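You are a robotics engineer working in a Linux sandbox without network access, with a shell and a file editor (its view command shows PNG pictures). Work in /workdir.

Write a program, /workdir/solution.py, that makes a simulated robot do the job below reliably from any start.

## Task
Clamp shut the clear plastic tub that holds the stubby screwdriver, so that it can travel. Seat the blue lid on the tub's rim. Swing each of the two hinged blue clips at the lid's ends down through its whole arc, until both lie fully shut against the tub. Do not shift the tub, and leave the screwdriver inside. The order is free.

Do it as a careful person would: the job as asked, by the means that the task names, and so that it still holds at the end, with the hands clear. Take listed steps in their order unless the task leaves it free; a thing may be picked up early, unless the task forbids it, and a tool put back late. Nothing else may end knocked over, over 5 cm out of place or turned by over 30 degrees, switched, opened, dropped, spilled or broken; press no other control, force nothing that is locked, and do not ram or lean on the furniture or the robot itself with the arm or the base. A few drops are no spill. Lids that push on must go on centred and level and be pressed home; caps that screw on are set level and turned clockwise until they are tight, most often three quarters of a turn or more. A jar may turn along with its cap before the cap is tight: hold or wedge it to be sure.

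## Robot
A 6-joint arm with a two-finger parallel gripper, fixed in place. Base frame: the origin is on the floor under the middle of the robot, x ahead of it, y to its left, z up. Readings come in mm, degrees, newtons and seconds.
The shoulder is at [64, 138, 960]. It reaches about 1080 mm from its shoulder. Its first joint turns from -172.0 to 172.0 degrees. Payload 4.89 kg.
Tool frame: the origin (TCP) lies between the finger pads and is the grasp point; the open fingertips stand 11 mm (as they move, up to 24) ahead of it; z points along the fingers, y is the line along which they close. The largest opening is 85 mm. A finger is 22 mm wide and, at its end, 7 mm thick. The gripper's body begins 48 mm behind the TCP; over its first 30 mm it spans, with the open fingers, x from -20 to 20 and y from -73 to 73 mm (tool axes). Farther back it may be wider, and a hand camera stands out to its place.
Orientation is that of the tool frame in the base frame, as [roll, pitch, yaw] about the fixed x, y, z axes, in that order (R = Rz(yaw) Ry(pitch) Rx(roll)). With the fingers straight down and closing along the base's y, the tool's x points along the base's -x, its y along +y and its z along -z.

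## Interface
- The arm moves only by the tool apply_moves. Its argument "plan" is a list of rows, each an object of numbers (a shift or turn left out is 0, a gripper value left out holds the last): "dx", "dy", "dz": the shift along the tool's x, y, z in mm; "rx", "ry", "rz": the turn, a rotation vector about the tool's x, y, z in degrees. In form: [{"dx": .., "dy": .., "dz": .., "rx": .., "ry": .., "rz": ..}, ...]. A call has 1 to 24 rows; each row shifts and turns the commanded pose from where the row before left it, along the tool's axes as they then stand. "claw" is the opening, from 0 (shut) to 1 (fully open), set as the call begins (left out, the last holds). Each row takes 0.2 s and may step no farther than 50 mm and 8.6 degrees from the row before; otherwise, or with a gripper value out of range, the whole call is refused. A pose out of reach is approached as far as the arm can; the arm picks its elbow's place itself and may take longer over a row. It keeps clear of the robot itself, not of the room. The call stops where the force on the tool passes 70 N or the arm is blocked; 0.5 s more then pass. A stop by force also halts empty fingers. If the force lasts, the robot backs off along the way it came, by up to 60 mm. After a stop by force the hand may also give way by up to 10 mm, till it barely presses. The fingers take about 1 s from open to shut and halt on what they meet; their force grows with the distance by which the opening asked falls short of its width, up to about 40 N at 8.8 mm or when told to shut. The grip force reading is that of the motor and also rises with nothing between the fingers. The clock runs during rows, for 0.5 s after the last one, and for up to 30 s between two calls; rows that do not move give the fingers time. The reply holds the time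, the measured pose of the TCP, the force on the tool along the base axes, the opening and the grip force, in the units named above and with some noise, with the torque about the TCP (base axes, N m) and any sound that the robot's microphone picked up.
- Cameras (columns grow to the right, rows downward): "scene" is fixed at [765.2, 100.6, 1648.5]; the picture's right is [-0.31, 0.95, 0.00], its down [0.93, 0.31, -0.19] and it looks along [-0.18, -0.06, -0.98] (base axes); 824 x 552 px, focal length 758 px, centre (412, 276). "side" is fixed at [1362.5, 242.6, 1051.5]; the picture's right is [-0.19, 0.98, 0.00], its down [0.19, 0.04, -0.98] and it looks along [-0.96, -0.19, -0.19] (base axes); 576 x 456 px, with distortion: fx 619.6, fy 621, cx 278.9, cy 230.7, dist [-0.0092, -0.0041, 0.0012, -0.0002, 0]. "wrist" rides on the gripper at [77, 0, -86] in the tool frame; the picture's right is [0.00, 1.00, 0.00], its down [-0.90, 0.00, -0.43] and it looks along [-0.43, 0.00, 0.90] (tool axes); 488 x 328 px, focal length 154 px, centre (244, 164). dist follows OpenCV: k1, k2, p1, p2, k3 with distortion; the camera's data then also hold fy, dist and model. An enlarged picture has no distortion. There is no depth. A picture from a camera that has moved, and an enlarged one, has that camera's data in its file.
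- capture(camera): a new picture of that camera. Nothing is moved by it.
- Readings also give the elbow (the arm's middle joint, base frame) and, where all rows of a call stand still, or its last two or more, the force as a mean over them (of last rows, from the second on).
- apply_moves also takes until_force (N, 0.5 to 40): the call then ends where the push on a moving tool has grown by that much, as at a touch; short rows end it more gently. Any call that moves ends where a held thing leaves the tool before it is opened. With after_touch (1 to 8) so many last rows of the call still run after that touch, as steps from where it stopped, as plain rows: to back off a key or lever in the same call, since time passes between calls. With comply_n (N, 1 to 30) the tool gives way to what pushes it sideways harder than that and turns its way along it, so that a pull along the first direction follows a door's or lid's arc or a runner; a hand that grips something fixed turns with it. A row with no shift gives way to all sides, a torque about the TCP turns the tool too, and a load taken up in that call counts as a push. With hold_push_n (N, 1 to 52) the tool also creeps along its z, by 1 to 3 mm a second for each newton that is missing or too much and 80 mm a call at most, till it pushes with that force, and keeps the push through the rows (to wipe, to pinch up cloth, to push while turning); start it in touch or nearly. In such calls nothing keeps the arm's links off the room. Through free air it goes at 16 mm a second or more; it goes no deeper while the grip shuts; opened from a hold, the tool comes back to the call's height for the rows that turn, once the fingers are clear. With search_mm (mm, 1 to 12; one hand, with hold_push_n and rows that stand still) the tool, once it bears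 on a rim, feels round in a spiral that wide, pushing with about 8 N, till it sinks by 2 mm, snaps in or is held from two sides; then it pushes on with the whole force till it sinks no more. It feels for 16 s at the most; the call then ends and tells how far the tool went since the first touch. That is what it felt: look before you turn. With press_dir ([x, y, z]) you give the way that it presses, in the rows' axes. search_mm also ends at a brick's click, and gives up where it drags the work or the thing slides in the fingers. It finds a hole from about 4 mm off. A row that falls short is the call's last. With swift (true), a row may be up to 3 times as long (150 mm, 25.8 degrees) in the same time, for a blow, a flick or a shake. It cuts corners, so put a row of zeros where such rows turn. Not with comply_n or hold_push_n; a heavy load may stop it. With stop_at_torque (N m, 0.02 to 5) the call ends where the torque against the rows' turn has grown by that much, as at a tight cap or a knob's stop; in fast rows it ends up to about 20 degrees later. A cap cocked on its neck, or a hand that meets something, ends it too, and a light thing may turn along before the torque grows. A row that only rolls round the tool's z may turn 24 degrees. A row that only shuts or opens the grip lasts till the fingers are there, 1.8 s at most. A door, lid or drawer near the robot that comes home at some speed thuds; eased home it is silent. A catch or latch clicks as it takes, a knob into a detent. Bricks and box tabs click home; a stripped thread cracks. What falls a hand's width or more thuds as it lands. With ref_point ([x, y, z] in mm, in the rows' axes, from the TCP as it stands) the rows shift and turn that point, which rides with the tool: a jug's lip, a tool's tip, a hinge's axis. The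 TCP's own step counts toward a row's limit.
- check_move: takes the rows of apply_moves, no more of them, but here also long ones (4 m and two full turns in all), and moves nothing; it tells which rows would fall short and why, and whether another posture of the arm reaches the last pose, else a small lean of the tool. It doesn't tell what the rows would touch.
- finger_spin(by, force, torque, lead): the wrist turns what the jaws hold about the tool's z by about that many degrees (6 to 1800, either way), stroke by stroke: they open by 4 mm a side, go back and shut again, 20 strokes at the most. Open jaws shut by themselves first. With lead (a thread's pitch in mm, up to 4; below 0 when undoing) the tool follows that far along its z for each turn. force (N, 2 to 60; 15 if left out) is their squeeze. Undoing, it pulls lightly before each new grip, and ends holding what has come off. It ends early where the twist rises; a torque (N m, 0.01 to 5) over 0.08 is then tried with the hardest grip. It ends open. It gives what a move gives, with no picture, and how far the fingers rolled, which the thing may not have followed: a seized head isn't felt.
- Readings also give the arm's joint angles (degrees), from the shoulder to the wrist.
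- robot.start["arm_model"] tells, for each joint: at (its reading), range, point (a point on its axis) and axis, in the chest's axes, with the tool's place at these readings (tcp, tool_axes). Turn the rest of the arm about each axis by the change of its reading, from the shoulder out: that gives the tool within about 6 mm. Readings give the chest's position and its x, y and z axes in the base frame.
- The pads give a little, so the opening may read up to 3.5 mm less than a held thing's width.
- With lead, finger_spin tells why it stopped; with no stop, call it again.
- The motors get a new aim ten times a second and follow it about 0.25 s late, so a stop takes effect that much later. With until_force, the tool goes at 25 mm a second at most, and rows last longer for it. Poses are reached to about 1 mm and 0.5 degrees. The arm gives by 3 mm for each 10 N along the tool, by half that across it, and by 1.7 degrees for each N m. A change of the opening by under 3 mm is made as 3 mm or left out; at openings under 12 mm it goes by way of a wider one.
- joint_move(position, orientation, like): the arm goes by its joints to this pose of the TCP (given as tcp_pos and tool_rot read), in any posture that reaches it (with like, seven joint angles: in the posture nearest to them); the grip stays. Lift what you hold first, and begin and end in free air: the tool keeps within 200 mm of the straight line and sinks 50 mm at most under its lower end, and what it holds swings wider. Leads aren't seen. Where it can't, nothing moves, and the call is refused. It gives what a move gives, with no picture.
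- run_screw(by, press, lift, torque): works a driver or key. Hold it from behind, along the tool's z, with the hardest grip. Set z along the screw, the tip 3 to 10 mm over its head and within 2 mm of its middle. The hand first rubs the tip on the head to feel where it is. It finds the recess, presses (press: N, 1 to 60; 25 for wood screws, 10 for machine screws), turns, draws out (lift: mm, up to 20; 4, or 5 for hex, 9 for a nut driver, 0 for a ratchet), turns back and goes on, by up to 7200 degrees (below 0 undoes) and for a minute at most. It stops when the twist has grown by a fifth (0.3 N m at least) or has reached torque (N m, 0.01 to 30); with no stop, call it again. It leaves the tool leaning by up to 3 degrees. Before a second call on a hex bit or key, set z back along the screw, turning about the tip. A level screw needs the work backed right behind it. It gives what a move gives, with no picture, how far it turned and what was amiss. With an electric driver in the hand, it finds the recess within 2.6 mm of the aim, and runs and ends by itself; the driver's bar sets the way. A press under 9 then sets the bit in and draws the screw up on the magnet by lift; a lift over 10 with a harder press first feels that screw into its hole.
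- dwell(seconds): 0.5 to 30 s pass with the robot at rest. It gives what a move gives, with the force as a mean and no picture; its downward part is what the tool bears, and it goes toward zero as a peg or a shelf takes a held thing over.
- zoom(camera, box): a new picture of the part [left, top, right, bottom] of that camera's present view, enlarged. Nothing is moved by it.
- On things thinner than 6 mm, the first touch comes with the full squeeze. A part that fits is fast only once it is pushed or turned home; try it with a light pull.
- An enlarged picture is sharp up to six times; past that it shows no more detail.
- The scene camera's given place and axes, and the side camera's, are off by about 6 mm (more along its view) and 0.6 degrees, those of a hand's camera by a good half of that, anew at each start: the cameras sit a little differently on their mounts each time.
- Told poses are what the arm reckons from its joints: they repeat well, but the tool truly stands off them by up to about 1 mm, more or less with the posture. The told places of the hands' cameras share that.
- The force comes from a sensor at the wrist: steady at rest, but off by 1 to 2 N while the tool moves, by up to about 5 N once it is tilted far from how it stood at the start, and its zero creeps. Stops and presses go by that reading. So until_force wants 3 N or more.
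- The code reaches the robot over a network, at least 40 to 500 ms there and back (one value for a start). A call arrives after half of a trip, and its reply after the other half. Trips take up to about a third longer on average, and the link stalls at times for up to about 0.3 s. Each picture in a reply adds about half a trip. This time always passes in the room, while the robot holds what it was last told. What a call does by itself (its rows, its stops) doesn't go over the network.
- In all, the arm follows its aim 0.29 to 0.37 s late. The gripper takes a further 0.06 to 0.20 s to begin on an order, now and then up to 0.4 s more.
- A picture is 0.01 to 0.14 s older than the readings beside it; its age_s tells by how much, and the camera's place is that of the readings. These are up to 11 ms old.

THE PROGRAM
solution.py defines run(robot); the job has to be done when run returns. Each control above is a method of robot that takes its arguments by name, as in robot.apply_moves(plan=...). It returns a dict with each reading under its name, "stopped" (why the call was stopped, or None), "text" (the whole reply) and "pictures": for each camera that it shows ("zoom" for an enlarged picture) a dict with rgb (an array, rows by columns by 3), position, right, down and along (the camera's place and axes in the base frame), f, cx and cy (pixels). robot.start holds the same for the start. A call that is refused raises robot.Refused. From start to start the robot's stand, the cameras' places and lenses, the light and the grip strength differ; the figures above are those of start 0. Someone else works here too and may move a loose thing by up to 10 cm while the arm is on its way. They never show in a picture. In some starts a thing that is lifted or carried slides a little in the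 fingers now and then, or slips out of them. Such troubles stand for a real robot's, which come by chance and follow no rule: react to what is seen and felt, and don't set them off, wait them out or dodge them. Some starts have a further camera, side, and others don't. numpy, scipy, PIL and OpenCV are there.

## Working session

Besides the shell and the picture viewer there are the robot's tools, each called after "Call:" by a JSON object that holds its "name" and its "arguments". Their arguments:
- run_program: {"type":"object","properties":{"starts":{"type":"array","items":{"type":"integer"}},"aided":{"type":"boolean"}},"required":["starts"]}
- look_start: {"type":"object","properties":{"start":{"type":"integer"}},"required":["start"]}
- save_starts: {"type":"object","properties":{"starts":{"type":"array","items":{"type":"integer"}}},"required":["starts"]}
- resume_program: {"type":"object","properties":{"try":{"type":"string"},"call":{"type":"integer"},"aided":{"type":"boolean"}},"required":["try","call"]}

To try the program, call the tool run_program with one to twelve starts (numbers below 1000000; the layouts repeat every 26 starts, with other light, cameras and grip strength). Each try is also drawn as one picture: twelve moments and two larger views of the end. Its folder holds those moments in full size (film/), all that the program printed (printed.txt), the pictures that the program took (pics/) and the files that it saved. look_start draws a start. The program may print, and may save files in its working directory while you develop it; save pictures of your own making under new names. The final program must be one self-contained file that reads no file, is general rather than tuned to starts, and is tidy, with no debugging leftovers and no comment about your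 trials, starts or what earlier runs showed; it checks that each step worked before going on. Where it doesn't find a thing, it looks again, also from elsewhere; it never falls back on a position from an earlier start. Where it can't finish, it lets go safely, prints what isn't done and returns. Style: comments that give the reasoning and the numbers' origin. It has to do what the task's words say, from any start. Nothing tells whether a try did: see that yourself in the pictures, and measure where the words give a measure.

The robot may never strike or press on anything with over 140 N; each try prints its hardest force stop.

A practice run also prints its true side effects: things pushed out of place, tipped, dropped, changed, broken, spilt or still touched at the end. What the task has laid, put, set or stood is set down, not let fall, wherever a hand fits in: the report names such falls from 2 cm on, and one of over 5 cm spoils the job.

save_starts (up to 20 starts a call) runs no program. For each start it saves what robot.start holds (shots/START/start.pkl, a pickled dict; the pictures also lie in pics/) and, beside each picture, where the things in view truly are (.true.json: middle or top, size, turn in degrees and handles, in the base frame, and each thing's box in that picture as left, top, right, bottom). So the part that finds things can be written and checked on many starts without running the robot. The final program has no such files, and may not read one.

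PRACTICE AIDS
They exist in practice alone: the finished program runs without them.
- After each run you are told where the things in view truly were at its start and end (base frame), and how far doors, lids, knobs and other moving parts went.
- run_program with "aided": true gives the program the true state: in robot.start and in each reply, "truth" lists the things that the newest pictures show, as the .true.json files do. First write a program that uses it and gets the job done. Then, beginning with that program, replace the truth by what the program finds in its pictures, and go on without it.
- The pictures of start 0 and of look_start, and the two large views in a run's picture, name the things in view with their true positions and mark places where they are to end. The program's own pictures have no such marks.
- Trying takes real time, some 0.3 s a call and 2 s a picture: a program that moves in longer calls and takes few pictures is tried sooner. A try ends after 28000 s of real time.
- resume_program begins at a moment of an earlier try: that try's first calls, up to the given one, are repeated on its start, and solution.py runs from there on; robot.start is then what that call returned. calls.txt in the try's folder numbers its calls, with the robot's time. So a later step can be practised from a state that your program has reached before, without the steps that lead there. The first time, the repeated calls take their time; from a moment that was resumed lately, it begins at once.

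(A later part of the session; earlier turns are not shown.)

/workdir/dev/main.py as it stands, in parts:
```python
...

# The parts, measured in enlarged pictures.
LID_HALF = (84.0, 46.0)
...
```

```bash
cd /workdir; sed -n 400,800p dev/main.py
```

```text
                return True
            raise Setback(stopped or 'the arm fell short of its goal')
        # Each move ends with a fresh scatter of about 0.4 mm. Trusting a reading only
        # in part averages that out instead of adding it to the next move.
        self.aim = previous @ pose(*0.4 * numbers(error))
        return False

    def move(self, goal, speed=180.0, **options):
        """A straight move, eased in and out unless it is feeling for a touch.

        Going by roll, pitch and yaw keeps the wrist from turning through its limit.
        """
        start, end = numbers(self.aim), numbers(goal)
        rows = max(np.linalg.norm((end - start)[:3]) / (speed * ROW_TIME),
                   np.linalg.norm((end - start)[3:]) / 8.0, 1.0)
        eased = 'until_force' not in options
        if eased:
            rows *= 1.5         # the peak of the eased speed over its mean
        calls = int(np.ceil(rows / 24))
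        shares = np.linspace(0, 1, int(np.ceil(rows / calls)) + 1)[1:]
        if eased:
            shares = shares ** 2 * (3 - 2 * shares)
        for call in range(calls):
            if self.follow([pose(*start + (end - start) * (call + share) / calls) for share in shares], **options):
                return True
        return False

    def set_claw(self, opening):
        self.follow([self.aim], claw=opening)

    def rise_to(self, z):
        if self.aim[2, 3] < z - 5:
            self.move(pose(z=z - self.aim[2, 3]) @ self.aim)


# ---------------------------------------------------------------- the job

class Job:
    def __init__(self, robot):
        self.robot = robot
        self.hand = Hand(robot)
        self.home = self.hand.pose
        self.overview = View(robot.start['pictures']['scene'])
        self.wrist = View(robot.start['pictures']['wrist'])
        self.camera_in_hand = np.linalg.inv(self.home) @ self.wrist.given
        self.mount = np.eye(4)
        self.bench = None           # its height, known once the camera is calibrated
        self.bench_felt = False
        self.tub = None
        self.lid_rest = None        # where the lid first lay
        self.grip = None            # the lid in the hand's frame while it is held
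        self.failed_grasp = None    # the hand's goal where a grasp last failed
        self.steps_done = 0

    # -- looking

    def scene_view(self):
        # An enlarged picture has no distortion, even one of the whole view.
        box = [0, 0, *map(int, self.overview.size)]
        return View(self.robot.zoom(camera='scene', box=box)['pictures']['zoom'])

    def wrist_view(self, points=None, margin=25):
        """A wrist picture, enlarged round these points with a margin in pixels."""
        low, high = np.zeros(2), self.wrist.size
        if points is not None:
            self.wrist.given, self.wrist.mount = self.hand.pose @ self.camera_in_hand, self.mount
            pixels = self.wrist.project(points)
            # Keep the picture's shape, sliding the box inside it.
            share = np.clip(((np.ptp(pixels.clip(low, high), axis=0) + 2 * margin) / high).max(), 0.25, 1.0)
            middle = (pixels.clip(low, high).min(axis=0) + pixels.clip(low, high).max(axis=0)) / 2
            low = np.clip(middle - share * high / 2, 0, (1 - share) * high)
            high = low + share * high
        box = [int(value) for value in np.r_[low, high]]
        return View(self.robot.zoom(camera='wrist', box=box)['pictures']['zoom'], self.mount)

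    def wide_views(self):
        """Ever new views of the bench, for as long as the caller finds nothing in them."""
        height = self.home[2, 3] if self.bench is None else self.bench + SURVEY_HEIGHT
        yield self.scene_view()
        self.hand.rise_to(height)
        yield self.wrist_view()
        # A fan in front of the robot at two thirds of its reach; this also clears the scene camera's view.
        for bearing in (10, 40, -20):
            self.hand.move(pose(yaw=bearing) @ pose(680, 0, height), claw=1.0)
            yield self.scene_view()
            yield self.wrist_view()

    def look_at_lid(self, rough, yaw):
        """A close view from straight above the lid's middle, and the lid's pose in it (or None)."""
        self.hand.move(pose(*rough[:3, 3] + [0, 0, LOOK_HEIGHT], yaw=yaw), claw=1.0)
        view = self.wrist_view(apply(rough, LID_WITH_CLIPS), margin=15)
        return view, find_lid(view, self.tub)

    def locate_lid(self, yaw):
        for wide in self.wide_views():
            rough = find_lid(wide, self.tub)
            if rough is None:
                continue
            # The far view's depth is uncertain and the lid may be moved meanwhile: look again on the way down.
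            self.hand.move(pose(*rough[:3, 3] + [0, 0, SURVEY_HEIGHT], yaw=yaw), claw=1.0)
            rough = find_lid(self.wrist_view(rough[:3, 3] + corners(200, 200), margin=0), self.tub)
            if rough is not None:
                view, lid = self.look_at_lid(rough, yaw)
                if lid is not None:
                    return view, lid
        raise Setback('the lid is nowhere to be seen')

    def calibrate(self):
        """Turn the wrist above the lid. Whatever seems to turn along is the camera's own error."""
        view, lid = self.locate_lid(yaw=90)
        views, over = [view], self.hand.aim[:3, 3]
        for yaw in (0, -90):
            self.hand.move(pose(*over, yaw=yaw))
            views.append(self.wrist_view(apply(lid, LID_WITH_CLIPS), margin=15))
        mount, fit = fit_mount(views, lid)
        if fit.support < 0.85:
            raise Setback('the views of the lid disagree')
        self.mount, self.bench, self.lid_rest = mount, fit.pose[2, 3] - LID_HEIGHT, fit.pose
        return fit.pose

    def locate_tub(self, lid):
        sightings = (find_tub(view, self.bench, lid[:2, 3], 450)
                     for view in chain([self.overview], self.wide_views()))
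        for rough in chain([self.tub], sightings):
            for _ in range(3):
                if rough is None or not within_reach(rough):
                    break
                # With the camera over the tub's inside, the whole rim stands out against the bench.
                towards_lid = (lid - rough)[:2, 3]
                rough = end_towards(rough, np.degrees(np.arctan2(towards_lid[1], towards_lid[0])))
                self.hand.move(rough @ pose(52, 0, 105), claw=1.0)
                view = self.wrist_view(apply(rough, corners(*TUB_HALF)))
                found = find_tub(view, self.bench, rough[:2, 3], 40)
                if found is not None and gap(found, rough) < 25:
                    fit = fit_outline(view, TUB, found, (6, 4, 3, 3), free=(0, 1, 5))
                    if fit.support > 0.6:
                        return fit.pose
                # It may have been moved since it was sighted.
                rough = find_tub(self.wrist_view(), self.bench, rough[:2, 3], 120)
        raise Setback('the tub is nowhere to be seen')

    def track_lid(self, expected, reach):
        """The lid's pose from the end of it that shows while the hand is at a clip."""
        view = self.wrist_view(apply(expected, corners(*LID_HALF)), margin=12)
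        fit = fit_outline(view, LID, expected, (reach, reach / 2, 4, 3))
        if fit.support < 0.7:
            raise Setback('the lid is not where it was expected')
        return fit.pose

    def lies_on_bench(self, lid):
        return tilt_of(lid) < 2 and abs(lid[2, 3] - self.bench - LID_HEIGHT) < 3

    def is_seated(self, lid):
        """A plug that has caught on the rim holds some corner 4 mm high; allow half of that."""
        heights = apply(lid, corners(*TUB_HALF))[:, 2] - (self.bench + TUB_HEIGHT + PLATE)
        return heights.max() < 2.0 and heights.min() > -5.0

    # -- taking the lid

    def choose_clip(self, lid):
        """The end of the lid where the fingers have room, by choice the one away from the tub."""
        def merit(end):
            tips = apply(end @ pose(*GRIP), corners(FINGER_HALF, 37, -TIP_ASTRIDE))
            in_tub = apply(np.linalg.inv(self.tub), tips)
            beside_tub = (np.abs(in_tub[:, :2]) - TUB_HALF).max(axis=1)
            room = min(tips[:, 2].min() - self.bench, np.maximum(in_tub[:, 2], beside_tub - 6).min())
            failed = self.failed_grasp is not None and gap(end @ pose(*GRIP), self.failed_grasp) < 20
            return not failed, min(room, 0.0), beside_tub.min()

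        return max((end for end in both_ends(lid) if abs(yaw_of(end)) <= MAX_YAW), key=merit)

    def feel_bench(self, lid):
        """Turning the wrist can't show the camera's error in height; a touch on the bench does."""
        if not self.hand.move(lid @ pose(*GRIP) @ pose(z=-25), speed=10, until_force=4):
            raise Setback('there is no bench under the lid')
        bench = self.hand.pose[2, 3] - TIP_ASTRIDE
        self.hand.move(pose(z=5) @ self.hand.aim)
        lid = self.track_lid(lid, reach=8)      # still in place, so the fingers weren't on the lid
        shift = pose(z=bench + LID_HEIGHT - lid[2, 3])
        given = self.hand.pose @ self.camera_in_hand
        self.mount = np.linalg.inv(given) @ shift @ given @ self.mount
        self.bench, self.bench_felt, self.tub = bench, True, level(self.tub, bench + TUB_HEIGHT)
        return shift @ lid

    def pick_lid(self, lid):
        def grasp_failed(why):
            self.failed_grasp = lid @ pose(*GRIP)
            return Setback(why)

        lid = self.choose_clip(lid)
        over = lid @ pose(*GRIP) @ pose(z=35)
        self.hand.move(pose(z=max(self.bench + LOOK_HEIGHT - over[2, 3], 20)) @ over, claw=CLAW_ASTRIDE)
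        if self.hand.move(over, speed=25, until_force=6):
            raise grasp_failed('something is in the way above the clip')
        lid = self.track_lid(lid, reach=16)
        if not self.bench_felt:
            lid = self.feel_bench(lid)
        if self.lies_on_bench(lid):
            lid = level(lid, self.bench + LID_HEIGHT)
        self.hand.move(lid @ pose(*GRIP), speed=15, until_force=4)
        # Fingers that have landed on the lid or on its clip stand 7 mm high or more.
        if (np.linalg.inv(lid) @ self.hand.pose)[2, 3] > GRIP[2] + 4:
            raise grasp_failed('the fingers do not get down beside the clip')
        self.hand.set_claw(0.0)
        if not self.hand.holds_clip:
            raise grasp_failed('the fingers missed the clip')
        lid = self.track_lid(lid, reach=16)
        self.grip, self.failed_grasp = np.linalg.inv(self.hand.pose) @ lid, None

    # -- carrying it

    def held_lid(self):
        """Measure the lid in the hand: it sags on its hinge and may slide in the fingers."""
        if not self.hand.holds_clip:
            raise Setback('the lid slipped out of the fingers')
        lid = self.track_lid(self.hand.pose @ self.grip, reach=24)
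        self.grip = np.linalg.inv(self.hand.pose) @ lid
        return lid

    def move_lid(self, goal, speed, **options):
        return self.hand.move(goal @ np.linalg.inv(self.grip), speed, **options)

    def carry(self, goal, speed=100.0):
        self.move_lid(goal, speed)
        return self.held_lid()

    @property
    def carry_height(self):
        return self.bench + TUB_HEIGHT + CARRY_GAP + LID_HEIGHT

    def lift_lid(self):
        """Level the lid at carrying height. If it leans, its upper end rises too."""
        lid = self.hand.pose @ self.grip
        highest = apply(lid, LID_WITH_CLIPS)[:, 2].max()
        self.move_lid(level(lid, max(self.carry_height, highest + 10)), speed=70)

    def circle_down(self, goal):
        """Lower the lid till it bears, in circles of twice the arm's scatter: the plug finds the mouth."""
        path = [pose(0.8 * np.cos(turn), 0.8 * np.sin(turn), z) @ goal @ np.linalg.inv(self.grip)
                for turn, z in zip(np.radians(60 * np.arange(24)), np.linspace(9, -5, 24))]
        return self.hand.follow(path, until_force=3)

    def seat_lid(self):
        self.lift_lid()
        seat = end_towards(self.tub, yaw_of(self.held_lid())) @ pose(z=PLATE)
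        self.carry(level(seat, self.carry_height))

        # The far end leads by 1.5 degrees (4 mm), so that it is surely down when the held end is.
        # That is less than the lid's sag, so the hinge takes it up and the grip doesn't slide.
        far_end_first = pose(x=TUB_HALF[0]) @ pose(pitch=-1.5) @ pose(x=-TUB_HALF[0])
        # A miss is mostly the arm's scatter; after that, try round the spot by the plug's play.
        for nudge in ((0, 0), (0, 0), (0, 1), (0, -1), (1, 0), (-1, 0)):
            goal = seat @ pose(*nudge) @ far_end_first
            self.carry(pose(z=15) @ goal, speed=40)
            self.carry(pose(z=10) @ goal, speed=40)
            if not self.circle_down(goal):
                raise Setback('the tub is no longer under the lid')
            if self.is_seated(self.held_lid()):
                self.let_go()
                return seat
            if tilt_of(self.grip) > 15:
                break
        raise Setback('the plug does not go into the tub')

    def let_go(self):
        self.hand.set_claw(CLAW_ASTRIDE)
        self.grip = None
        self.hand.rise_to(self.bench + LOOK_HEIGHT + 30)

    def put_back(self):
        """Set the held lid down on the bench, by choice where even a moved tub can't be."""
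        rest = level(end_towards(self.lid_rest, yaw_of(self.hand.pose)), self.bench + LID_HEIGHT)
        # Lid and tub reach 115 and 95 mm from their middles, and things get moved by up to 100 mm.
        away = (rest - self.tub)[:2, 3] * max(310 / gap(rest, self.tub) - 1, 0)
        for place in (pose(*away) @ rest, rest):
            self.lift_lid()
            self.move_lid(level(place, self.carry_height), speed=100)
            touched = self.move_lid(pose(z=-5) @ place, speed=15, until_force=4)
            if touched and (self.hand.pose @ self.grip)[2, 3] < place[2, 3] + 4:
                return

    def back_off(self):
        """Leave the hand empty and clear of everything."""
        if self.grip is not None and self.hand.holds_clip:
            self.put_back()
        if self.bench is not None:
            self.let_go()

    # -- clamping

    def press_home(self, lid):
        """Press the lid's middle with shut fingers, which also shows that it doesn't rock or sink."""
        on_lid = lid @ pose(z=TIP_SHUT, yaw=yaw_of(self.hand.aim) - yaw_of(lid))
        self.hand.move(pose(z=12) @ on_lid, speed=100, claw=0.0)
        touched = self.hand.move(pose(z=-10) @ on_lid, speed=8, until_force=12)
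        if not touched or abs(self.hand.pose[2, 3] - on_lid[2, 3]) > 3:
            raise Setback('the lid does not feel seated')
        self.hand.move(pose(z=25) @ on_lid)

    def swing_clip(self, lid, facing, last_angle):
        """Walk a corner of the shut fingertips round the hinge, 14 mm from it.

        The clip leaves its detent at about 4 N, straight down, then swings freely and
        springs shut from 25 degrees, so the loose tub is hardly pushed sideways.
        """
        def hand_at(angle):
            x, z = clip_point(angle, 14.0, 1.0 + FINGER_ROUND)
            return lid @ pose(x + FINGER_HALF - FINGER_ROUND, 0, z + TIP_SHUT - FINGER_ROUND) @ facing

        start = hand_at(CLIP_OPEN + 15)
        self.hand.move(pose(z=20) @ start, claw=0.0)
        self.hand.move(start, speed=50)
        self.hand.follow([hand_at(angle) for angle in np.linspace(CLIP_OPEN + 10, last_angle, 20)], until_force=15)
        away = pose(*8 * lid[:3, 0]) @ self.hand.aim
        self.hand.move(away, speed=40)
        self.hand.move(pose(z=45) @ away)

    def inspect_end(self, lid, facing):
        """Look from just outside the hinge, where any gap of the clip shows. Returns the lid and the angle."""
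        camera = lid @ pose(HINGE[0] + 15) @ facing
        self.hand.move(camera @ pose(-self.camera_in_hand[0, 3], 0, 100), claw=1.0)
        view = self.wrist_view(apply(lid @ pose(55), corners(55, LID_HALF[1])), margin=10)
        fit = fit_outline(view, LID, lid, (12, 6, 3), free=(0, 1, 2, 5))
        if fit.support < 0.7 or not self.is_seated(fit.pose):
            raise Setback('the lid is no longer where it was seated')
        return level(fit.pose, lid[2, 3]), clip_angle(view, fit.pose)

    def shut_clip(self, lid):
        """Shut the clip at this end of the lid, with the wrist turned as it already is."""
        facing = pose(yaw=0 if lid[:3, 0] @ self.hand.aim[:3, 0] > 0 else 180)
        for last_angle in (12, 5, 0):
            self.swing_clip(lid, facing, last_angle)
            lid, angle = self.inspect_end(lid, facing)
            if angle < 8:       # the picture gives the angle to about 3 degrees
                return lid
        raise Setback(f'a clip stays open by {angle:.0f} degrees')

    # -- all of it

    def put_lid_on(self, lid):
        """Returns the lid as it is seen on the tub, after the hand has let go."""
        self.steps_done = 0
        if self.tub is not None and gap(lid, self.tub) < 210 and not self.lies_on_bench(lid):
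            # It hides the rim and may have nudged the tub. Backing off lays it aside.
            self.pick_lid(lid)
            raise Setback('the lid had fallen on the tub')
        self.tub = self.locate_tub(lid)
        self.pick_lid(lid)
        seat = self.seat_lid()
        lid = self.look_at_lid(seat, yaw_of(seat))[1]
        if lid is None or not self.is_seated(lid):
            raise Setback('the lid did not stay seated')
        return lid

    def attempt(self):
        lid = self.calibrate() if self.bench is None else self.locate_lid(yaw_of(self.hand.aim))[1]
        if not self.is_seated(lid):
            lid = self.put_lid_on(lid)
        lid = level(end_towards(lid, yaw_of(self.hand.aim)), self.bench + TUB_HEIGHT + PLATE)
        self.press_home(lid)
        self.steps_done = max(self.steps_done, 1)
        lid = self.shut_clip(lid)
        self.steps_done = 2
        self.shut_clip(lid @ pose(yaw=180))
        self.steps_done = 3
        self.hand.rise_to(self.bench + SURVEY_HEIGHT)


def run(robot):
    job = Job(robot)
    for _ in range(12):
        try:
            job.attempt()
            print('The lid is seated and both clips are shut.')
            return
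        except (Setback, robot.Refused) as trouble:
            print(f'Setback: {trouble}')
        for _ in range(2):      # a second go, should the lid be lost while it is being set down
            try:
                job.back_off()
                break
            except (Setback, robot.Refused) as trouble:
                print(f'While backing off: {trouble}')
    print('Not done:', ', '.join(STEPS[job.steps_done:]) or 'take the hand clear')
```

```bash
cd /workdir; python -m pyflakes dev/main.py 2>&1 | head; python - <<'E'
import ast,re
src=open('dev/main.py').read()
t=ast.parse(src)
names=[]
for n in ast.walk(t):
    if isinstance(n,(ast.FunctionDef,ast.ClassDef)): names.append(n.name)
for n in t.body:
    if isinstance(n,ast.Assign):
        for x in n.targets:
            if isinstance(x,ast.Name): names.append(x.id)
    if isinstance(n,(ast.Import,ast.ImportFrom)):
        for a in n.names: names.append(a.asname or a.name)
for n in names:
    c=len(re.findall(r'\b'+re.escape(n)+r'\b',src))
    if c<2: print('used once:',n)
print(max(len(l) for l in src.splitlines()))
print(re.findall(r'open\(|truth|pickle|imwrite|\.save',src))
E
ls shots | head -30; f=$(ls shots/*/pics/*scene.true.json | head -1); python -c "
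import json,sys
d=json.load(open('$f'))
print(json.dumps(d)[:2500])"
python - <<'E'
import pickle,glob
for f in sorted(glob.glob('/workdir/shots/*/start.pkl'))[:26]:
    s=pickle.load(open(f,'rb'))
    print(f.split('/')[-2], s.get('chest position', s.get('chest_position')), s['tcp_pos'], s['arm_model']['joints'][0]['point'] if 'joints' in s['arm_model'] else list(s['arm_model'])[:5])
E
```

```text
python3.13: No module named pyflakes
used once: run
115
[]
0
1
10
11
12
13
14
15
16
17
18
19
2
20
21
22
23
24
25
3
4
5
6
7
8
9
{"time_s": 0.0, "things": [{"name": "spares tub", "centre": [770.0, 250.0, 790.0], "size": [166.0, 84.0, 60.0], "yaw": -90.0, "tilt": 0, "foot_top_z": [760.0, 820.0], "box": [467, 409, 631, 533]}, {"name": "right lid clip", "centre": [740.0, -95.0, 767.0], "handles": [[740.0, -103.0, 769.0]], "moves": "turns", "axis": [-1.0, 0.0, 0.0], "pivot": [740.0, -86.0, 765.0], "now": 99.9, "shut_open": [0.0, 100.0], "box": [253, 326, 283, 367]}, {"name": "left lid clip", "centre": [740.0, 95.0, 767.0], "handles": [[740.0, 103.0, 769.0]], "moves": "turns", "axis": [1.0, 0.0, 0.0], "pivot": [740.0, 85.0, 765.0], "now": 99.9, "shut_open": [0.0, 100.0], "box": [407, 377, 435, 419]}, {"name": "tub lid", "centre": [740.0, 0.0, 763.0], "size": [168.0, 92.0, 7.0], "yaw": -90.0, "tilt": 0, "foot_top_z": [760.0, 767.0], "box": [264, 313, 425, 433]}, {"name": "stubby screwdriver", "centre": [770.0, 250.0, 778.0], "size": [95.0, 36.0, 33.0], "yaw": -90.0, "tilt": 0, "foot_top_z": [762.0, 795.0], "handles": [[770.0, 276.0, 778.0]], "box": [503, 451, 586, 495]}, {"name": "third propeller nut", "centre": [928.0, -106.0, 869.0], "size": [12.0, 10.0, 17.0], "yaw": -90.0, "tilt": 0, "foot_top_z": [860.0, 877.0], "box": [167, 504, 181, 517]}, {"name": "third motor", "centre": [928.0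, -106.0, 834.0], "moves": "turns", "axis": [0.0, 0.0, 1.0], "pivot": [928.0, -106.0, 816.0], "now": 0.0, "shut_open": [0.0, 360.0], "box": [169, 492, 200, 522]}]}
0 [-0.1, -0.1, 960.0] [590.2, 119.3, 1001.8] ['at', 'range', 'point', 'axis', 'slides']
1 [0.1, -0.1, 960.0] [528.2, 187.4, 1099.1] ['at', 'range', 'point', 'axis', 'slides']
10 [-0.0, 0.0, 960.0] [368.3, 405.3, 1031.4] ['at', 'range', 'point', 'axis', 'slides']
11 [-0.1, -0.1, 960.0] [445.6, 438.1, 1088.2] ['at', 'range', 'point', 'axis', 'slides']
12 [0.1, 0.1, 959.9] [552.1, 95.0, 1023.4] ['at', 'range', 'point', 'axis', 'slides']
13 [0.0, 0.1, 960.1] [382.8, 378.0, 1049.9] ['at', 'range', 'point', 'axis', 'slides']
14 [-0.0, 0.0, 960.1] [540.1, -187.2, 1081.2] ['at', 'range', 'point', 'axis', 'slides']
15 [-0.1, -0.1, 960.0] [442.9, 235.5, 1094.9] ['at', 'range', 'point', 'axis', 'slides']
16 [0.1, 0.2, 959.9] [587.3, 120.6, 1025.4] ['at', 'range', 'point', 'axis', 'slides']
17 [-0.0, 0.1, 960.1] [490.5, 320.9, 1015.6] ['at', 'range', 'point', 'axis', 'slides']
18 [0.0, 0.0, 959.9] [612.2, 7.6, 1028.7] ['at', 'range', 'point', 'axis', 'slides']
19 [0.1, -0.0, 960.1] [344.9, 413.5, 1036.0] ['at', 'range', 'point', 'axis', 'slides']
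2 [-0.2, -0.1, 960.0] [598.1, -185.0, 1083.7] ['at', 'range', 'point', 'axis', 'slides']
20 [-0.1, 0.0, 960.0] [577.3, -221.0, 1064.3] ['at', 'range', 'point', 'axis', 'slides']
21 [-0.1, 0.0, 960.1] [380.0, -279.0, 1063.5] ['at', 'range', 'point', 'axis', 'slides']
22 [-0.0, -0.0, 960.2] [420.5, -233.3, 1052.0] ['at', 'range', 'point', 'axis', 'slides']
23 [-0.0, 0.1, 960.0] [409.6, 329.7, 1080.4] ['at', 'range', 'point', 'axis', 'slides']
24 [-0.2, -0.2, 959.8] [586.4, -92.1, 1037.7] ['at', 'range', 'point', 'axis', 'slides']
25 [-0.0, 0.2, 960.1] [456.6, -263.1, 1007.4] ['at', 'range', 'point', 'axis', 'slides']
3 [0.1, -0.1, 960.2] [637.2, -44.4, 1064.3] ['at', 'range', 'point', 'axis', 'slides']
4 [-0.0, -0.2, 959.9] [600.1, 4.2, 1079.7] ['at', 'range', 'point', 'axis', 'slides']
5 [-0.1, -0.0, 960.0] [581.7, -164.6, 1102.7] ['at', 'range', 'point', 'axis', 'slides']
6 [-0.0, 0.1, 959.9] [398.2, 367.7, 1046.4] ['at', 'range', 'point', 'axis', 'slides']
7 [-0.1, -0.0, 960.0] [405.6, 213.0, 1020.8] ['at', 'range', 'point', 'axis', 'slides']
8 [0.1, -0.1, 960.2] [427.3, -307.2, 1000.8] ['at', 'range', 'point', 'axis', 'slides']
9 [0.2, -0.2, 959.9] [555.3, -74.4, 1101.6] ['at', 'range', 'point', 'axis', 'slides']
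```

```bash
cd /workdir; sed -i 's|^# The parts, measured in enlarged pictures\.$|# The parts: their listed outer sizes, and finer details measured in enlarged pictures.|' dev/main.py; cp dev/main.py solution.py; sed -n 20,32p solution.py; tail -5 solution.py; python -c "import ast;ast.parse(open('solution.py').read())"; md5sum solution.py dev/main.py
```

```text
from scipy.spatial.transform import Rotation

# The parts: their listed outer sizes, and finer details measured in enlarged pictures.
LID_HALF = (84.0, 46.0)
LID_HEIGHT = 7.0            # a 3 mm plate on a 4 mm plug
PLATE = 3.0
HINGE = (85.5, -1.5)        # x and z of a clip's axis
CLIP_LENGTH = 20.0
CLIP_WIDTH = 44.0
CLIP_OPEN = 100.0           # 0 is shut, hanging straight down
TUB_HALF = (77.3, 42.2)
TUB_HEIGHT = 60.0

                job.back_off()
                break
            except (Setback, robot.Refused) as trouble:
                print(f'While backing off: {trouble}')
    print('Not done:', ', '.join(STEPS[job.steps_done:]) or 'take the hand clear')
2431917e1df00324aeb08529e00c6584  solution.py
2431917e1df00324aeb08529e00c6584  dev/main.py
```

Call:
{"name": "run_program", "arguments": {"starts": [101,202,303,404,505,606,707,808,909,1010,1111,1212], "aided": false}}

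```text
start 101: the program ran to its end; ended at 107 s after 53 calls; force stops 0; side effects: none; picture: runs/021_start101/film.png
truly, at the start (base frame, mm): spares tub middle [770.0, 300.0, 790.0], turned -90.0 degrees; right lid clip middle [740.0, -45.0, 767.0], turned to 99.9 degrees (shut 0.0, open 100.0); left lid clip middle [740.0, 145.0, 767.0], turned to 99.9 degrees (shut 0.0, open 100.0)
truly, at the end (base frame, mm): spares tub middle [771.0, 299.0, 790.0], turned -90.0 degrees; right lid clip middle [772.0, 214.0, 812.0], turned to 0.1 degrees (shut 0.0, open 100.0); left lid clip middle [771.0, 384.0, 812.0], turned to 0.2 degrees (shut 0.0, open 100.0); tub lid middle [772.0, 299.0, 819.0], turned -90.0 degrees; stubby screwdriver middle [771.0, 299.0, 778.0], turned -90.0 degrees; usb supply plug middle [980.0, 260.0, 783.0], turned -90.0 degrees; cell checker middle [1025.0, 375.0, 770.0], turned -78.0 degrees; servo tester mains plug middle [1035.0, 510.0, 785.0], turned -90.0 degrees; servo tester mains cord middle [994.0, 549.0, 770.0]; third propeller nut middle [928.0, -55.0, 869.0], turned -90.0 degrees; fireproof charging mat middle [1125.0, 395.0, 762.0], turned -90.0 degrees; third motor middle [928.0, -55.0, 834.0], turned to 0.0 degrees (shut 0.0, open 360.0)
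truly, parts that move: right lid clip turns from 0 (shut) to 100 (open) degrees: 99.9 at the start, 0.1 to 100 on the way, 0.1 at the end; left lid clip turns from 0 (shut) to 100 (open) degrees: 99.9 at the start, 0.2 to 100 on the way, 0.2 at the end; third motor turns from 0 (shut) to 360 (open) degrees: 0 at the start, 0 to 0 on the way, 0 at the end; fourth motor turns from 0 (shut) to 360 (open) degrees: 0 at the start, 0 to 0 on the way, 0 at the end; top drawer unit drawer slides from 0 (shut) to 455 (open) mm: 0 at the start, 0 to 0 on the way, 0 at the end; servo tester knob turns from 0 (shut) to 180 (open) degrees: 90 at the start, 90 to 90 on the way, 90 at the end
The lid is seated and both clips are shut.

start 202: the program ran to its end; ended at 92 s after 53 calls; force stops 0; side effects: none; picture: runs/021_start202/film.png
truly, at the start (base frame, mm): spares tub middle [770.0, 300.0, 790.0], turned -90.0 degrees; right lid clip middle [740.0, -45.0, 767.0], turned to 99.9 degrees (shut 0.0, open 100.0); left lid clip middle [740.0, 145.0, 767.0], turned to 99.9 degrees (shut 0.0, open 100.0); stubby screwdriver middle [770.0, 300.0, 778.0], turned -90.0 degrees; tub lid middle [740.0, 50.0, 763.0], turned -90.0 degrees
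truly, at the end (base frame, mm): spares tub middle [769.0, 300.0, 790.0], turned -90.0 degrees; right lid clip middle [770.0, 215.0, 812.0], turned to 0.1 degrees (shut 0.0, open 100.0); left lid clip middle [769.0, 385.0, 812.0], turned to 0.2 degrees (shut 0.0, open 100.0); tub lid middle [770.0, 300.0, 819.0], turned -90.0 degrees; stubby screwdriver middle [769.0, 300.0, 778.0], turned -90.0 degrees; usb supply plug middle [980.0, 260.0, 783.0], turned -90.0 degrees; cell checker middle [1025.0, 375.0, 770.0], turned -78.0 degrees; servo tester mains plug middle [1035.0, 510.0, 785.0], turned -90.0 degrees; servo tester mains cord middle [994.0, 549.0, 770.0]; third propeller nut middle [928.0, -55.0, 869.0], turned -90.0 degrees; fireproof charging mat middle [1125.0, 395.0, 762.0], turned -90.0 degrees; third motor middle [928.0, -55.0, 834.0], turned to 0.0 degrees (shut 0.0, open 360.0)
truly, parts that move: right lid clip turns from 0 (shut) to 100 (open) degrees: 99.9 at the start, 0.1 to 100 on the way, 0.1 at the end; left lid clip turns from 0 (shut) to 100 (open) degrees: 99.9 at the start, 0.2 to 100 on the way, 0.2 at the end; third motor turns from 0 (shut) to 360 (open) degrees: 0 at the start, 0 to 0 on the way, 0 at the end; notebook cover turns from 0 (shut) to 180 (open) degrees: -0 at the start, -0 to -0 on the way, -0 at the end; fourth motor turns from 0 (shut) to 360 (open) degrees: 0 at the start, 0 to 0 on the way, 0 at the end; top drawer unit drawer slides from 0 (shut) to 455 (open) mm: 0 at the start, 0 to 0 on the way, 0 at the end; servo tester knob turns from 0 (shut) to 180 (open) degrees: 90 at the start, 90 to 90 on the way, 90 at the end
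The lid is seated and both clips are shut.

start 303: the program ran to its end; ended at 93 s after 53 calls; force stops 0; side effects: none; picture: runs/021_start303/film.png
truly, at the start (base frame, mm): spares tub middle [770.0, 300.0, 790.0], turned -90.0 degrees; right lid clip middle [740.0, -45.0, 767.0], turned to 99.9 degrees (shut 0.0, open 100.0); left lid clip middle [740.0, 145.0, 767.0], turned to 99.9 degrees (shut 0.0, open 100.0)
truly, at the end (base frame, mm): spares tub middle [770.0, 300.0, 790.0], turned -90.0 degrees; right lid clip middle [770.0, 215.0, 812.0], turned to 0.1 degrees (shut 0.0, open 100.0); left lid clip middle [771.0, 385.0, 812.0], turned to 0.2 degrees (shut 0.0, open 100.0); tub lid middle [771.0, 300.0, 819.0], turned -90.0 degrees; stubby screwdriver middle [770.0, 300.0, 778.0], turned -90.0 degrees; usb supply plug middle [980.0, 260.0, 783.0], turned -90.0 degrees; cell checker middle [1025.0, 375.0, 770.0], turned -78.0 degrees; servo tester mains plug middle [1035.0, 510.0, 785.0], turned -90.0 degrees; servo tester mains cord middle [994.0, 549.0, 770.0]; bench scale tare button middle [916.0, 616.0, 779.0], slid to -0.0 (shut 0.0, open 2.0); third propeller nut middle [928.0, -55.0, 869.0], turned -90.0 degrees; fireproof charging mat middle [1125.0, 395.0, 762.0], turned -90.0 degrees; third motor middle [928.0, -55.0, 834.0], turned to 0.0 degrees (shut 0.0, open 360.0)
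truly, parts that move: right lid clip turns from 0 (shut) to 100 (open) degrees: 99.9 at the start, 0.1 to 100 on the way, 0.1 at the end; left lid clip turns from 0 (shut) to 100 (open) degrees: 99.9 at the start, 0.2 to 100 on the way, 0.2 at the end; third motor turns from 0 (shut) to 360 (open) degrees: 0 at the start, 0 to 0 on the way, 0 at the end; bench scale tare button slides from 0 (shut) to 2 (open) mm: -0 at the start, -0 to -0 on the way, -0 at the end; notebook cover turns from 0 (shut) to 180 (open) degrees: -0 at the start, -0 to -0 on the way, -0 at the end; top drawer unit drawer slides from 0 (shut) to 455 (open) mm: 0 at the start, 0 to 0 on the way, 0 at the end
The lid is seated and both clips are shut.

start 404: the program ran to its end; ended at 103 s after 53 calls; force stops 0; side effects: none; picture: runs/021_start404/film.png
truly, at the start (base frame, mm): spares tub middle [770.0, 300.0, 790.0], turned -90.0 degrees; right lid clip middle [740.0, -45.0, 767.0], turned to 99.9 degrees (shut 0.0, open 100.0); left lid clip middle [740.0, 145.0, 767.0], turned to 99.9 degrees (shut 0.0, open 100.0)
truly, at the end (base frame, mm): spares tub middle [770.0, 300.0, 790.0], turned -90.0 degrees; right lid clip middle [771.0, 215.0, 812.0], turned to 0.1 degrees (shut 0.0, open 100.0); left lid clip middle [770.0, 385.0, 812.0], turned to 0.2 degrees (shut 0.0, open 100.0); tub lid middle [771.0, 300.0, 819.0], turned -90.0 degrees; stubby screwdriver middle [770.0, 300.0, 778.0], turned -90.0 degrees; usb supply plug middle [980.0, 260.0, 783.0], turned -90.0 degrees; cell checker middle [1025.0, 375.0, 770.0], turned -78.0 degrees; servo tester mains plug middle [1035.0, 510.0, 785.0], turned -90.0 degrees; servo tester mains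 cord middle [994.0, 549.0, 770.0]; third propeller nut middle [928.0, -55.0, 869.0], turned -90.0 degrees; fireproof charging mat middle [1125.0, 395.0, 762.0], turned -90.0 degrees; third motor middle [928.0, -55.0, 834.0], turned to 0.0 degrees (shut 0.0, open 360.0)
truly, parts that move: right lid clip turns from 0 (shut) to 100 (open) degrees: 99.9 at the start, 0.1 to 100 on the way, 0.1 at the end; left lid clip turns from 0 (shut) to 100 (open) degrees: 99.9 at the start, 0.2 to 100 on the way, 0.2 at the end; third motor turns from 0 (shut) to 360 (open) degrees: 0 at the start, 0 to 0 on the way, 0 at the end; top drawer unit drawer slides from 0 (shut) to 455 (open) mm: 0 at the start, 0 to 0 on the way, 0 at the end
The lid is seated and both clips are shut.

start 505: the program ran to its end; ended at 100 s after 53 calls; force stops 0; side effects: none; picture: runs/021_start505/film.png
truly, at the start (base frame, mm): spares tub middle [770.0, 300.0, 790.0], turned -90.0 degrees; right lid clip middle [740.0, -45.0, 767.0], turned to 99.9 degrees (shut 0.0, open 100.0); left lid clip middle [740.0, 145.0, 767.0], turned to 99.9 degrees (shut 0.0, open 100.0); tub lid middle [740.0, 50.0, 763.0], turned -90.0 degrees; third propeller nut middle [928.0, -55.0, 869.0], turned -90.0 degrees; third motor middle [928.0, -55.0, 834.0], turned to 0.0 degrees (shut 0.0, open 360.0); stubby screwdriver middle [770.0, 300.0, 778.0], turned -90.0 degrees
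truly, at the end (base frame, mm): spares tub middle [770.0, 300.0, 790.0], turned -90.0 degrees; right lid clip middle [770.0, 215.0, 812.0], turned to 0.1 degrees (shut 0.0, open 100.0); left lid clip middle [772.0, 385.0, 812.0], turned to 0.2 degrees (shut 0.0, open 100.0); tub lid middle [771.0, 300.0, 819.0], turned -90.0 degrees; stubby screwdriver middle [770.0, 300.0, 778.0], turned -90.0 degrees; usb supply plug middle [980.0, 260.0, 783.0], turned -90.0 degrees; cell checker middle [1025.0, 375.0, 770.0], turned -78.0 degrees; servo tester mains plug middle [1035.0, 510.0, 785.0], turned -90.0 degrees; servo tester mains cord middle [994.0, 549.0, 770.0]; third propeller nut middle [928.0, -55.0, 869.0], turned -90.0 degrees; fireproof charging mat middle [1125.0, 395.0, 762.0], turned -90.0 degrees; third motor middle [928.0, -55.0, 834.0], turned to 0.0 degrees (shut 0.0, open 360.0)
truly, parts that move: right lid clip turns from 0 (shut) to 100 (open) degrees: 99.9 at the start, 0.1 to 100 on the way, 0.1 at the end; left lid clip turns from 0 (shut) to 100 (open) degrees: 99.9 at the start, 0.2 to 100 on the way, 0.2 at the end; third motor turns from 0 (shut) to 360 (open) degrees: 0 at the start, 0 to 0 on the way, 0 at the end; notebook cover turns from 0 (shut) to 180 (open) degrees: -0 at the start, -0 to -0 on the way, -0 at the end; top drawer unit drawer slides from 0 (shut) to 455 (open) mm: 0 at the start, 0 to 0 on the way, 0 at the end
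The lid is seated and both clips are shut.

start 606: the program ran to its end; ended at 108 s after 53 calls; force stops 0; side effects: none; picture: runs/021_start606/film.png
truly, at the start (base frame, mm): spares tub middle [770.0, 300.0, 790.0], turned -90.0 degrees; right lid clip middle [740.0, -45.0, 767.0], turned to 99.9 degrees (shut 0.0, open 100.0); left lid clip middle [740.0, 145.0, 767.0], turned to 99.9 degrees (shut 0.0, open 100.0)
truly, at the end (base frame, mm): spares tub middle [770.0, 300.0, 790.0], turned -90.0 degrees; right lid clip middle [771.0, 214.0, 812.0], turned to 0.1 degrees (shut 0.0, open 100.0); left lid clip middle [772.0, 385.0, 812.0], turned to 0.2 degrees (shut 0.0, open 100.0); tub lid middle [771.0, 299.0, 819.0], turned -90.0 degrees; stubby screwdriver middle [770.0, 300.0, 778.0], turned -90.0 degrees; usb supply plug middle [980.0, 260.0, 783.0], turned -90.0 degrees; cell checker middle [1025.0, 375.0, 770.0], turned -78.0 degrees; servo tester mains plug middle [1035.0, 510.0, 785.0], turned -90.0 degrees; servo tester mains cord middle [994.0, 549.0, 770.0]; third propeller nut middle [928.0, -55.0, 869.0], turned -90.0 degrees; fireproof charging mat middle [1125.0, 395.0, 762.0], turned -90.0 degrees; third motor middle [928.0, -55.0, 834.0], turned to 0.0 degrees (shut 0.0, open 360.0)
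truly, parts that move: right lid clip turns from 0 (shut) to 100 (open) degrees: 99.9 at the start, 0.1 to 99.9 on the way, 0.1 at the end; left lid clip turns from 0 (shut) to 100 (open) degrees: 99.9 at the start, 0.2 to 100 on the way, 0.2 at the end; third motor turns from 0 (shut) to 360 (open) degrees: 0 at the start, 0 to 0 on the way, 0 at the end; notebook cover turns from 0 (shut) to 180 (open) degrees: -0 at the start, -0 to -0 on the way, -0 at the end; top drawer unit drawer slides from 0 (shut) to 455 (open) mm: 0 at the start, 0 to 0 on the way, 0 at the end; servo tester knob turns from 0 (shut) to 180 (open) degrees: 90 at the start, 90 to 90 on the way, 90 at the end
The lid is seated and both clips are shut.

start 707: the program ran to its end; ended at 94 s after 53 calls; force stops 0; side effects: none; picture: runs/021_start707/film.png
truly, at the start (base frame, mm): spares tub middle [770.0, 300.0, 790.0], turned -90.0 degrees; right lid clip middle [740.0, -45.0, 767.0], turned to 99.9 degrees (shut 0.0, open 100.0); left lid clip middle [740.0, 145.0, 767.0], turned to 99.9 degrees (shut 0.0, open 100.0); tub lid middle [740.0, 50.0, 763.0], turned -90.0 degrees; third propeller nut middle [928.0, -56.0, 869.0], turned -90.0 degrees; stubby screwdriver middle [770.0, 300.0, 778.0], turned -90.0 degrees; third motor middle [928.0, -56.0, 834.0], turned to 0.0 degrees (shut 0.0, open 360.0)
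truly, at the end (base frame, mm): spares tub middle [770.0, 300.0, 790.0], turned -89.0 degrees; right lid clip middle [771.0, 214.0, 812.0], turned to 0.1 degrees (shut 0.0, open 100.0); left lid clip middle [769.0, 384.0, 812.0], turned to 0.2 degrees (shut 0.0, open 100.0); tub lid middle [770.0, 299.0, 819.0], turned -89.0 degrees; stubby screwdriver middle [770.0, 300.0, 778.0], turned -89.0 degrees; usb supply plug middle [980.0, 260.0, 783.0], turned -90.0 degrees; cell checker middle [1025.0, 375.0, 770.0], turned -78.0 degrees; servo tester mains plug middle [1035.0, 510.0, 785.0], turned -90.0 degrees; servo tester mains cord middle [994.0, 549.0, 770.0]; third propeller nut middle [928.0, -56.0, 869.0], turned -90.0 degrees; fireproof charging mat middle [1125.0, 395.0, 762.0], turned -90.0 degrees; third motor middle [928.0, -56.0, 834.0], turned to 0.0 degrees (shut 0.0, open 360.0)
truly, parts that move: right lid clip turns from 0 (shut) to 100 (open) degrees: 99.9 at the start, 0.1 to 100 on the way, 0.1 at the end; left lid clip turns from 0 (shut) to 100 (open) degrees: 99.9 at the start, 0.2 to 100 on the way, 0.2 at the end; third motor turns from 0 (shut) to 360 (open) degrees: 0 at the start, 0 to 0 on the way, 0 at the end; notebook cover turns from 0 (shut) to 180 (open) degrees: -0 at the start, -0 to -0 on the way, -0 at the end; fourth motor turns from 0 (shut) to 360 (open) degrees: 0 at the start, 0 to 0 on the way, 0 at the end; top drawer unit drawer slides from 0 (shut) to 455 (open) mm: 0 at the start, 0 to 0 on the way, 0 at the end
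The lid is seated and both clips are shut.

start 808: the program ran to its end; ended at 91 s after 53 calls; force stops 0; side effects: none; picture: runs/021_start808/film.png
truly, at the start (base frame, mm): spares tub middle [770.0, 300.0, 790.0], turned -90.0 degrees; right lid clip middle [740.0, -45.0, 767.0], turned to 99.9 degrees (shut 0.0, open 100.0); left lid clip middle [740.0, 145.0, 767.0], turned to 99.9 degrees (shut 0.0, open 100.0); tub lid middle [740.0, 50.0, 763.0], turned -90.0 degrees; stubby screwdriver middle [770.0, 300.0, 778.0], turned -90.0 degrees
truly, at the end (base frame, mm): spares tub middle [770.0, 299.0, 790.0], turned -89.0 degrees; right lid clip middle [772.0, 215.0, 812.0], turned to 0.1 degrees (shut 0.0, open 100.0); left lid clip middle [770.0, 385.0, 812.0], turned to 0.2 degrees (shut 0.0, open 100.0); tub lid middle [771.0, 300.0, 819.0], turned -89.0 degrees; stubby screwdriver middle [770.0, 299.0, 778.0], turned -89.0 degrees; usb supply plug middle [980.0, 260.0, 783.0], turned -90.0 degrees; cell checker middle [1025.0, 375.0, 770.0], turned -78.0 degrees; servo tester mains plug middle [1035.0, 510.0, 785.0], turned -90.0 degrees; servo tester mains cord middle [994.0, 549.0, 770.0]; bench scale tare button middle [916.0, 616.0, 779.0], slid to -0.0 (shut 0.0, open 2.0); third propeller nut middle [928.0, -56.0, 869.0], turned -90.0 degrees; fireproof charging mat middle [1125.0, 395.0, 762.0], turned -90.0 degrees; third motor middle [928.0, -56.0, 834.0], turned to 0.0 degrees (shut 0.0, open 360.0)
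truly, parts that move: right lid clip turns from 0 (shut) to 100 (open) degrees: 99.9 at the start, 0.1 to 100 on the way, 0.1 at the end; left lid clip turns from 0 (shut) to 100 (open) degrees: 99.9 at the start, 0.2 to 100 on the way, 0.2 at the end; third motor turns from 0 (shut) to 360 (open) degrees: 0 at the start, 0 to 0 on the way, 0 at the end; bench scale tare button slides from 0 (shut) to 2 (open) mm: -0 at the start, -0 to -0 on the way, -0 at the end; notebook cover turns from 0 (shut) to 180 (open) degrees: -0 at the start, -0 to -0 on the way, -0 at the end; top drawer unit drawer slides from 0 (shut) to 455 (open) mm: 0 at the start, 0 to 0 on the way, 0 at the end
The lid is seated and both clips are shut.

start 909: the program ran to its end; ended at 94 s after 53 calls; force stops 0; side effects: none; picture: runs/021_start909/film.png
truly, at the start (base frame, mm): spares tub middle [770.0, 300.0, 790.0], turned -90.0 degrees; right lid clip middle [740.0, -45.0, 767.0], turned to 99.9 degrees (shut 0.0, open 100.0); left lid clip middle [740.0, 145.0, 767.0], turned to 99.9 degrees (shut 0.0, open 100.0); tub lid middle [740.0, 50.0, 763.0], turned -90.0 degrees
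truly, at the end (base frame, mm): spares tub middle [770.0, 300.0, 790.0], turned -90.0 degrees; right lid clip middle [771.0, 214.0, 812.0], turned to 0.1 degrees (shut 0.0, open 100.0); left lid clip middle [771.0, 384.0, 812.0], turned to 0.2 degrees (shut 0.0, open 100.0); tub lid middle [771.0, 299.0, 819.0], turned -90.0 degrees; stubby screwdriver middle [770.0, 300.0, 778.0], turned -90.0 degrees; usb supply plug middle [980.0, 260.0, 783.0], turned -90.0 degrees; cell checker middle [1025.0, 375.0, 770.0], turned -78.0 degrees; servo tester mains plug middle [1035.0, 510.0, 785.0], turned -90.0 degrees; servo tester mains cord middle [994.0, 549.0, 770.0]; third propeller nut middle [928.0, -56.0, 869.0], turned -90.0 degrees; fireproof charging mat middle [1125.0, 395.0, 762.0], turned -90.0 degrees; third motor middle [928.0, -56.0, 834.0], turned to 0.0 degrees (shut 0.0, open 360.0)
truly, parts that move: right lid clip turns from 0 (shut) to 100 (open) degrees: 99.9 at the start, 0.1 to 100 on the way, 0.1 at the end; left lid clip turns from 0 (shut) to 100 (open) degrees: 99.9 at the start, 0.2 to 100 on the way, 0.2 at the end; third motor turns from 0 (shut) to 360 (open) degrees: 0 at the start, 0 to 0 on the way, 0 at the end; notebook cover turns from 0 (shut) to 180 (open) degrees: -0 at the start, -0 to -0 on the way, -0 at the end; fourth motor turns from 0 (shut) to 360 (open) degrees: 0 at the start, 0 to 0 on the way, 0 at the end; top drawer unit drawer slides from 0 (shut) to 455 (open) mm: 0 at the start, 0 to 0 on the way, 0 at the end
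The lid is seated and both clips are shut.

start 1010: the program ran to its end; ended at 93 s after 53 calls; force stops 0; side effects: none; picture: runs/021_start1010/film.png
truly, at the start (base frame, mm): spares tub middle [770.0, 300.0, 790.0], turned -90.0 degrees; right lid clip middle [740.0, -45.0, 767.0], turned to 99.9 degrees (shut 0.0, open 100.0); left lid clip middle [740.0, 145.0, 767.0], turned to 99.9 degrees (shut 0.0, open 100.0)
truly, at the end (base frame, mm): spares tub middle [770.0, 300.0, 790.0], turned -91.0 degrees; right lid clip middle [770.0, 215.0, 812.0], turned to 0.1 degrees (shut 0.0, open 100.0); left lid clip middle [772.0, 386.0, 812.0], turned to 0.2 degrees (shut 0.0, open 100.0); tub lid middle [771.0, 300.0, 819.0], turned -91.0 degrees; stubby screwdriver middle [770.0, 300.0, 778.0], turned -91.0 degrees; usb supply plug middle [980.0, 260.0, 783.0], turned -90.0 degrees; cell checker middle [1025.0, 375.0, 770.0], turned -78.0 degrees; servo tester mains plug middle [1035.0, 510.0, 785.0], turned -90.0 degrees; servo tester mains cord middle [994.0, 549.0, 770.0]; third propeller nut middle [928.0, -56.0, 869.0], turned -90.0 degrees; fireproof charging mat middle [1125.0, 395.0, 762.0], turned -90.0 degrees; third motor middle [928.0, -56.0, 834.0], turned to 0.0 degrees (shut 0.0, open 360.0)
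truly, parts that move: right lid clip turns from 0 (shut) to 100 (open) degrees: 99.9 at the start, 0.1 to 99.9 on the way, 0.1 at the end; left lid clip turns from 0 (shut) to 100 (open) degrees: 99.9 at the start, 0.2 to 100 on the way, 0.2 at the end; third motor turns from 0 (shut) to 360 (open) degrees: 0 at the start, 0 to 0 on the way, 0 at the end; notebook cover turns from 0 (shut) to 180 (open) degrees: -0 at the start, -0 to -0 on the way, -0 at the end; top drawer unit drawer slides from 0 (shut) to 455 (open) mm: 0 at the start, 0 to 0 on the way, 0 at the end; servo tester knob turns from 0 (shut) to 180 (open) degrees: 90 at the start, 90 to 90 on the way, 90 at the end
The lid is seated and both clips are shut.

start 1111: the program ran to its end; ended at 96 s after 53 calls; force stops 0; side effects: none; picture: runs/021_start1111/film.png
truly, at the start (base frame, mm): spares tub middle [770.0, 350.0, 790.0], turned -90.0 degrees; right lid clip middle [740.0, 5.0, 767.0], turned to 99.9 degrees (shut 0.0, open 100.0); left lid clip middle [740.0, 195.0, 767.0], turned to 99.9 degrees (shut 0.0, open 100.0); tub lid middle [740.0, 100.0, 763.0], turned -90.0 degrees; stubby screwdriver middle [770.0, 350.0, 778.0], turned -90.0 degrees
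truly, at the end (base frame, mm): spares tub middle [771.0, 350.0, 790.0], turned -90.0 degrees; right lid clip middle [771.0, 265.0, 812.0], turned to 0.1 degrees (shut 0.0, open 100.0); left lid clip middle [771.0, 435.0, 812.0], turned to 0.2 degrees (shut 0.0, open 100.0); tub lid middle [771.0, 350.0, 819.0], turned -90.0 degrees; stubby screwdriver middle [771.0, 350.0, 778.0], turned -90.0 degrees; usb supply plug middle [980.0, 310.0, 783.0], turned -90.0 degrees; cell checker middle [1025.0, 425.0, 770.0], turned -78.0 degrees; servo tester mains plug middle [1035.0, 560.0, 785.0], turned -90.0 degrees; servo tester mains cord middle [994.0, 599.0, 770.0]; third propeller nut middle [928.0, -6.0, 869.0], turned -90.0 degrees; fireproof charging mat middle [1125.0, 445.0, 762.0], turned -90.0 degrees; third motor middle [928.0, -6.0, 834.0], turned to 0.0 degrees (shut 0.0, open 360.0)
truly, parts that move: right lid clip turns from 0 (shut) to 100 (open) degrees: 99.9 at the start, 0.1 to 100 on the way, 0.1 at the end; left lid clip turns from 0 (shut) to 100 (open) degrees: 99.9 at the start, 0.2 to 100 on the way, 0.2 at the end; third motor turns from 0 (shut) to 360 (open) degrees: 0 at the start, 0 to 0 on the way, 0 at the end; notebook cover turns from 0 (shut) to 180 (open) degrees: -0 at the start, -0 to -0 on the way, -0 at the end; top drawer unit drawer slides from 0 (shut) to 455 (open) mm: 0 at the start, 0 to 0 on the way, 0 at the end
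The lid is seated and both clips are shut.

start 1212: the program ran to its end; ended at 94 s after 53 calls; force stops 0; side effects: none; picture: runs/021_start1212/film.png
truly, at the start (base frame, mm): spares tub middle [770.0, 350.0, 790.0], turned -90.0 degrees; right lid clip middle [740.0, 5.0, 767.0], turned to 99.9 degrees (shut 0.0, open 100.0); left lid clip middle [740.0, 195.0, 767.0], turned to 99.9 degrees (shut 0.0, open 100.0); fourth propeller nut middle [955.0, -323.0, 869.0], turned -90.0 degrees; fourth motor middle [955.0, -323.0, 834.0], turned to 0.0 degrees (shut 0.0, open 360.0); third propeller nut middle [928.0, -6.0, 869.0], turned -90.0 degrees; tub lid middle [740.0, 100.0, 763.0], turned -90.0 degrees; third motor middle [928.0, -6.0, 834.0], turned to 0.0 degrees (shut 0.0, open 360.0)
truly, at the end (base frame, mm): spares tub middle [771.0, 350.0, 790.0], turned -89.0 degrees; right lid clip middle [773.0, 264.0, 812.0], turned to 0.1 degrees (shut 0.0, open 100.0); left lid clip middle [770.0, 434.0, 812.0], turned to 0.2 degrees (shut 0.0, open 100.0); tub lid middle [772.0, 349.0, 819.0], turned -89.0 degrees; stubby screwdriver middle [771.0, 350.0, 778.0], turned -89.0 degrees; usb supply plug middle [980.0, 310.0, 783.0], turned -90.0 degrees; cell checker middle [1025.0, 425.0, 770.0], turned -78.0 degrees; servo tester mains plug middle [1035.0, 560.0, 785.0], turned -90.0 degrees; servo tester mains cord middle [994.0, 599.0, 770.0]; third propeller nut middle [928.0, -6.0, 869.0], turned -90.0 degrees; fireproof charging mat middle [1125.0, 445.0, 762.0], turned -90.0 degrees; third motor middle [928.0, -6.0, 834.0], turned to 0.0 degrees (shut 0.0, open 360.0)
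truly, parts that move: right lid clip turns from 0 (shut) to 100 (open) degrees: 99.9 at the start, 0.1 to 99.9 on the way, 0.1 at the end; left lid clip turns from 0 (shut) to 100 (open) degrees: 99.9 at the start, 0.2 to 100 on the way, 0.2 at the end; fourth motor turns from 0 (shut) to 360 (open) degrees: 0 at the start, 0 to 0 on the way, 0 at the end; third motor turns from 0 (shut) to 360 (open) degrees: 0 at the start, 0 to 0 on the way, 0 at the end; notebook cover turns from 0 (shut) to 180 (open) degrees: -0 at the start, -0 to -0 on the way, -0 at the end; top drawer unit drawer slides from 0 (shut) to 455 (open) mm: 0 at the start, 0 to 0 on the way, 0 at the end; servo tester knob turns from 0 (shut) to 180 (open) degrees: 90 at the start, 90 to 90 on the way, 90 at the end
The lid is seated and both clips are shut.
```

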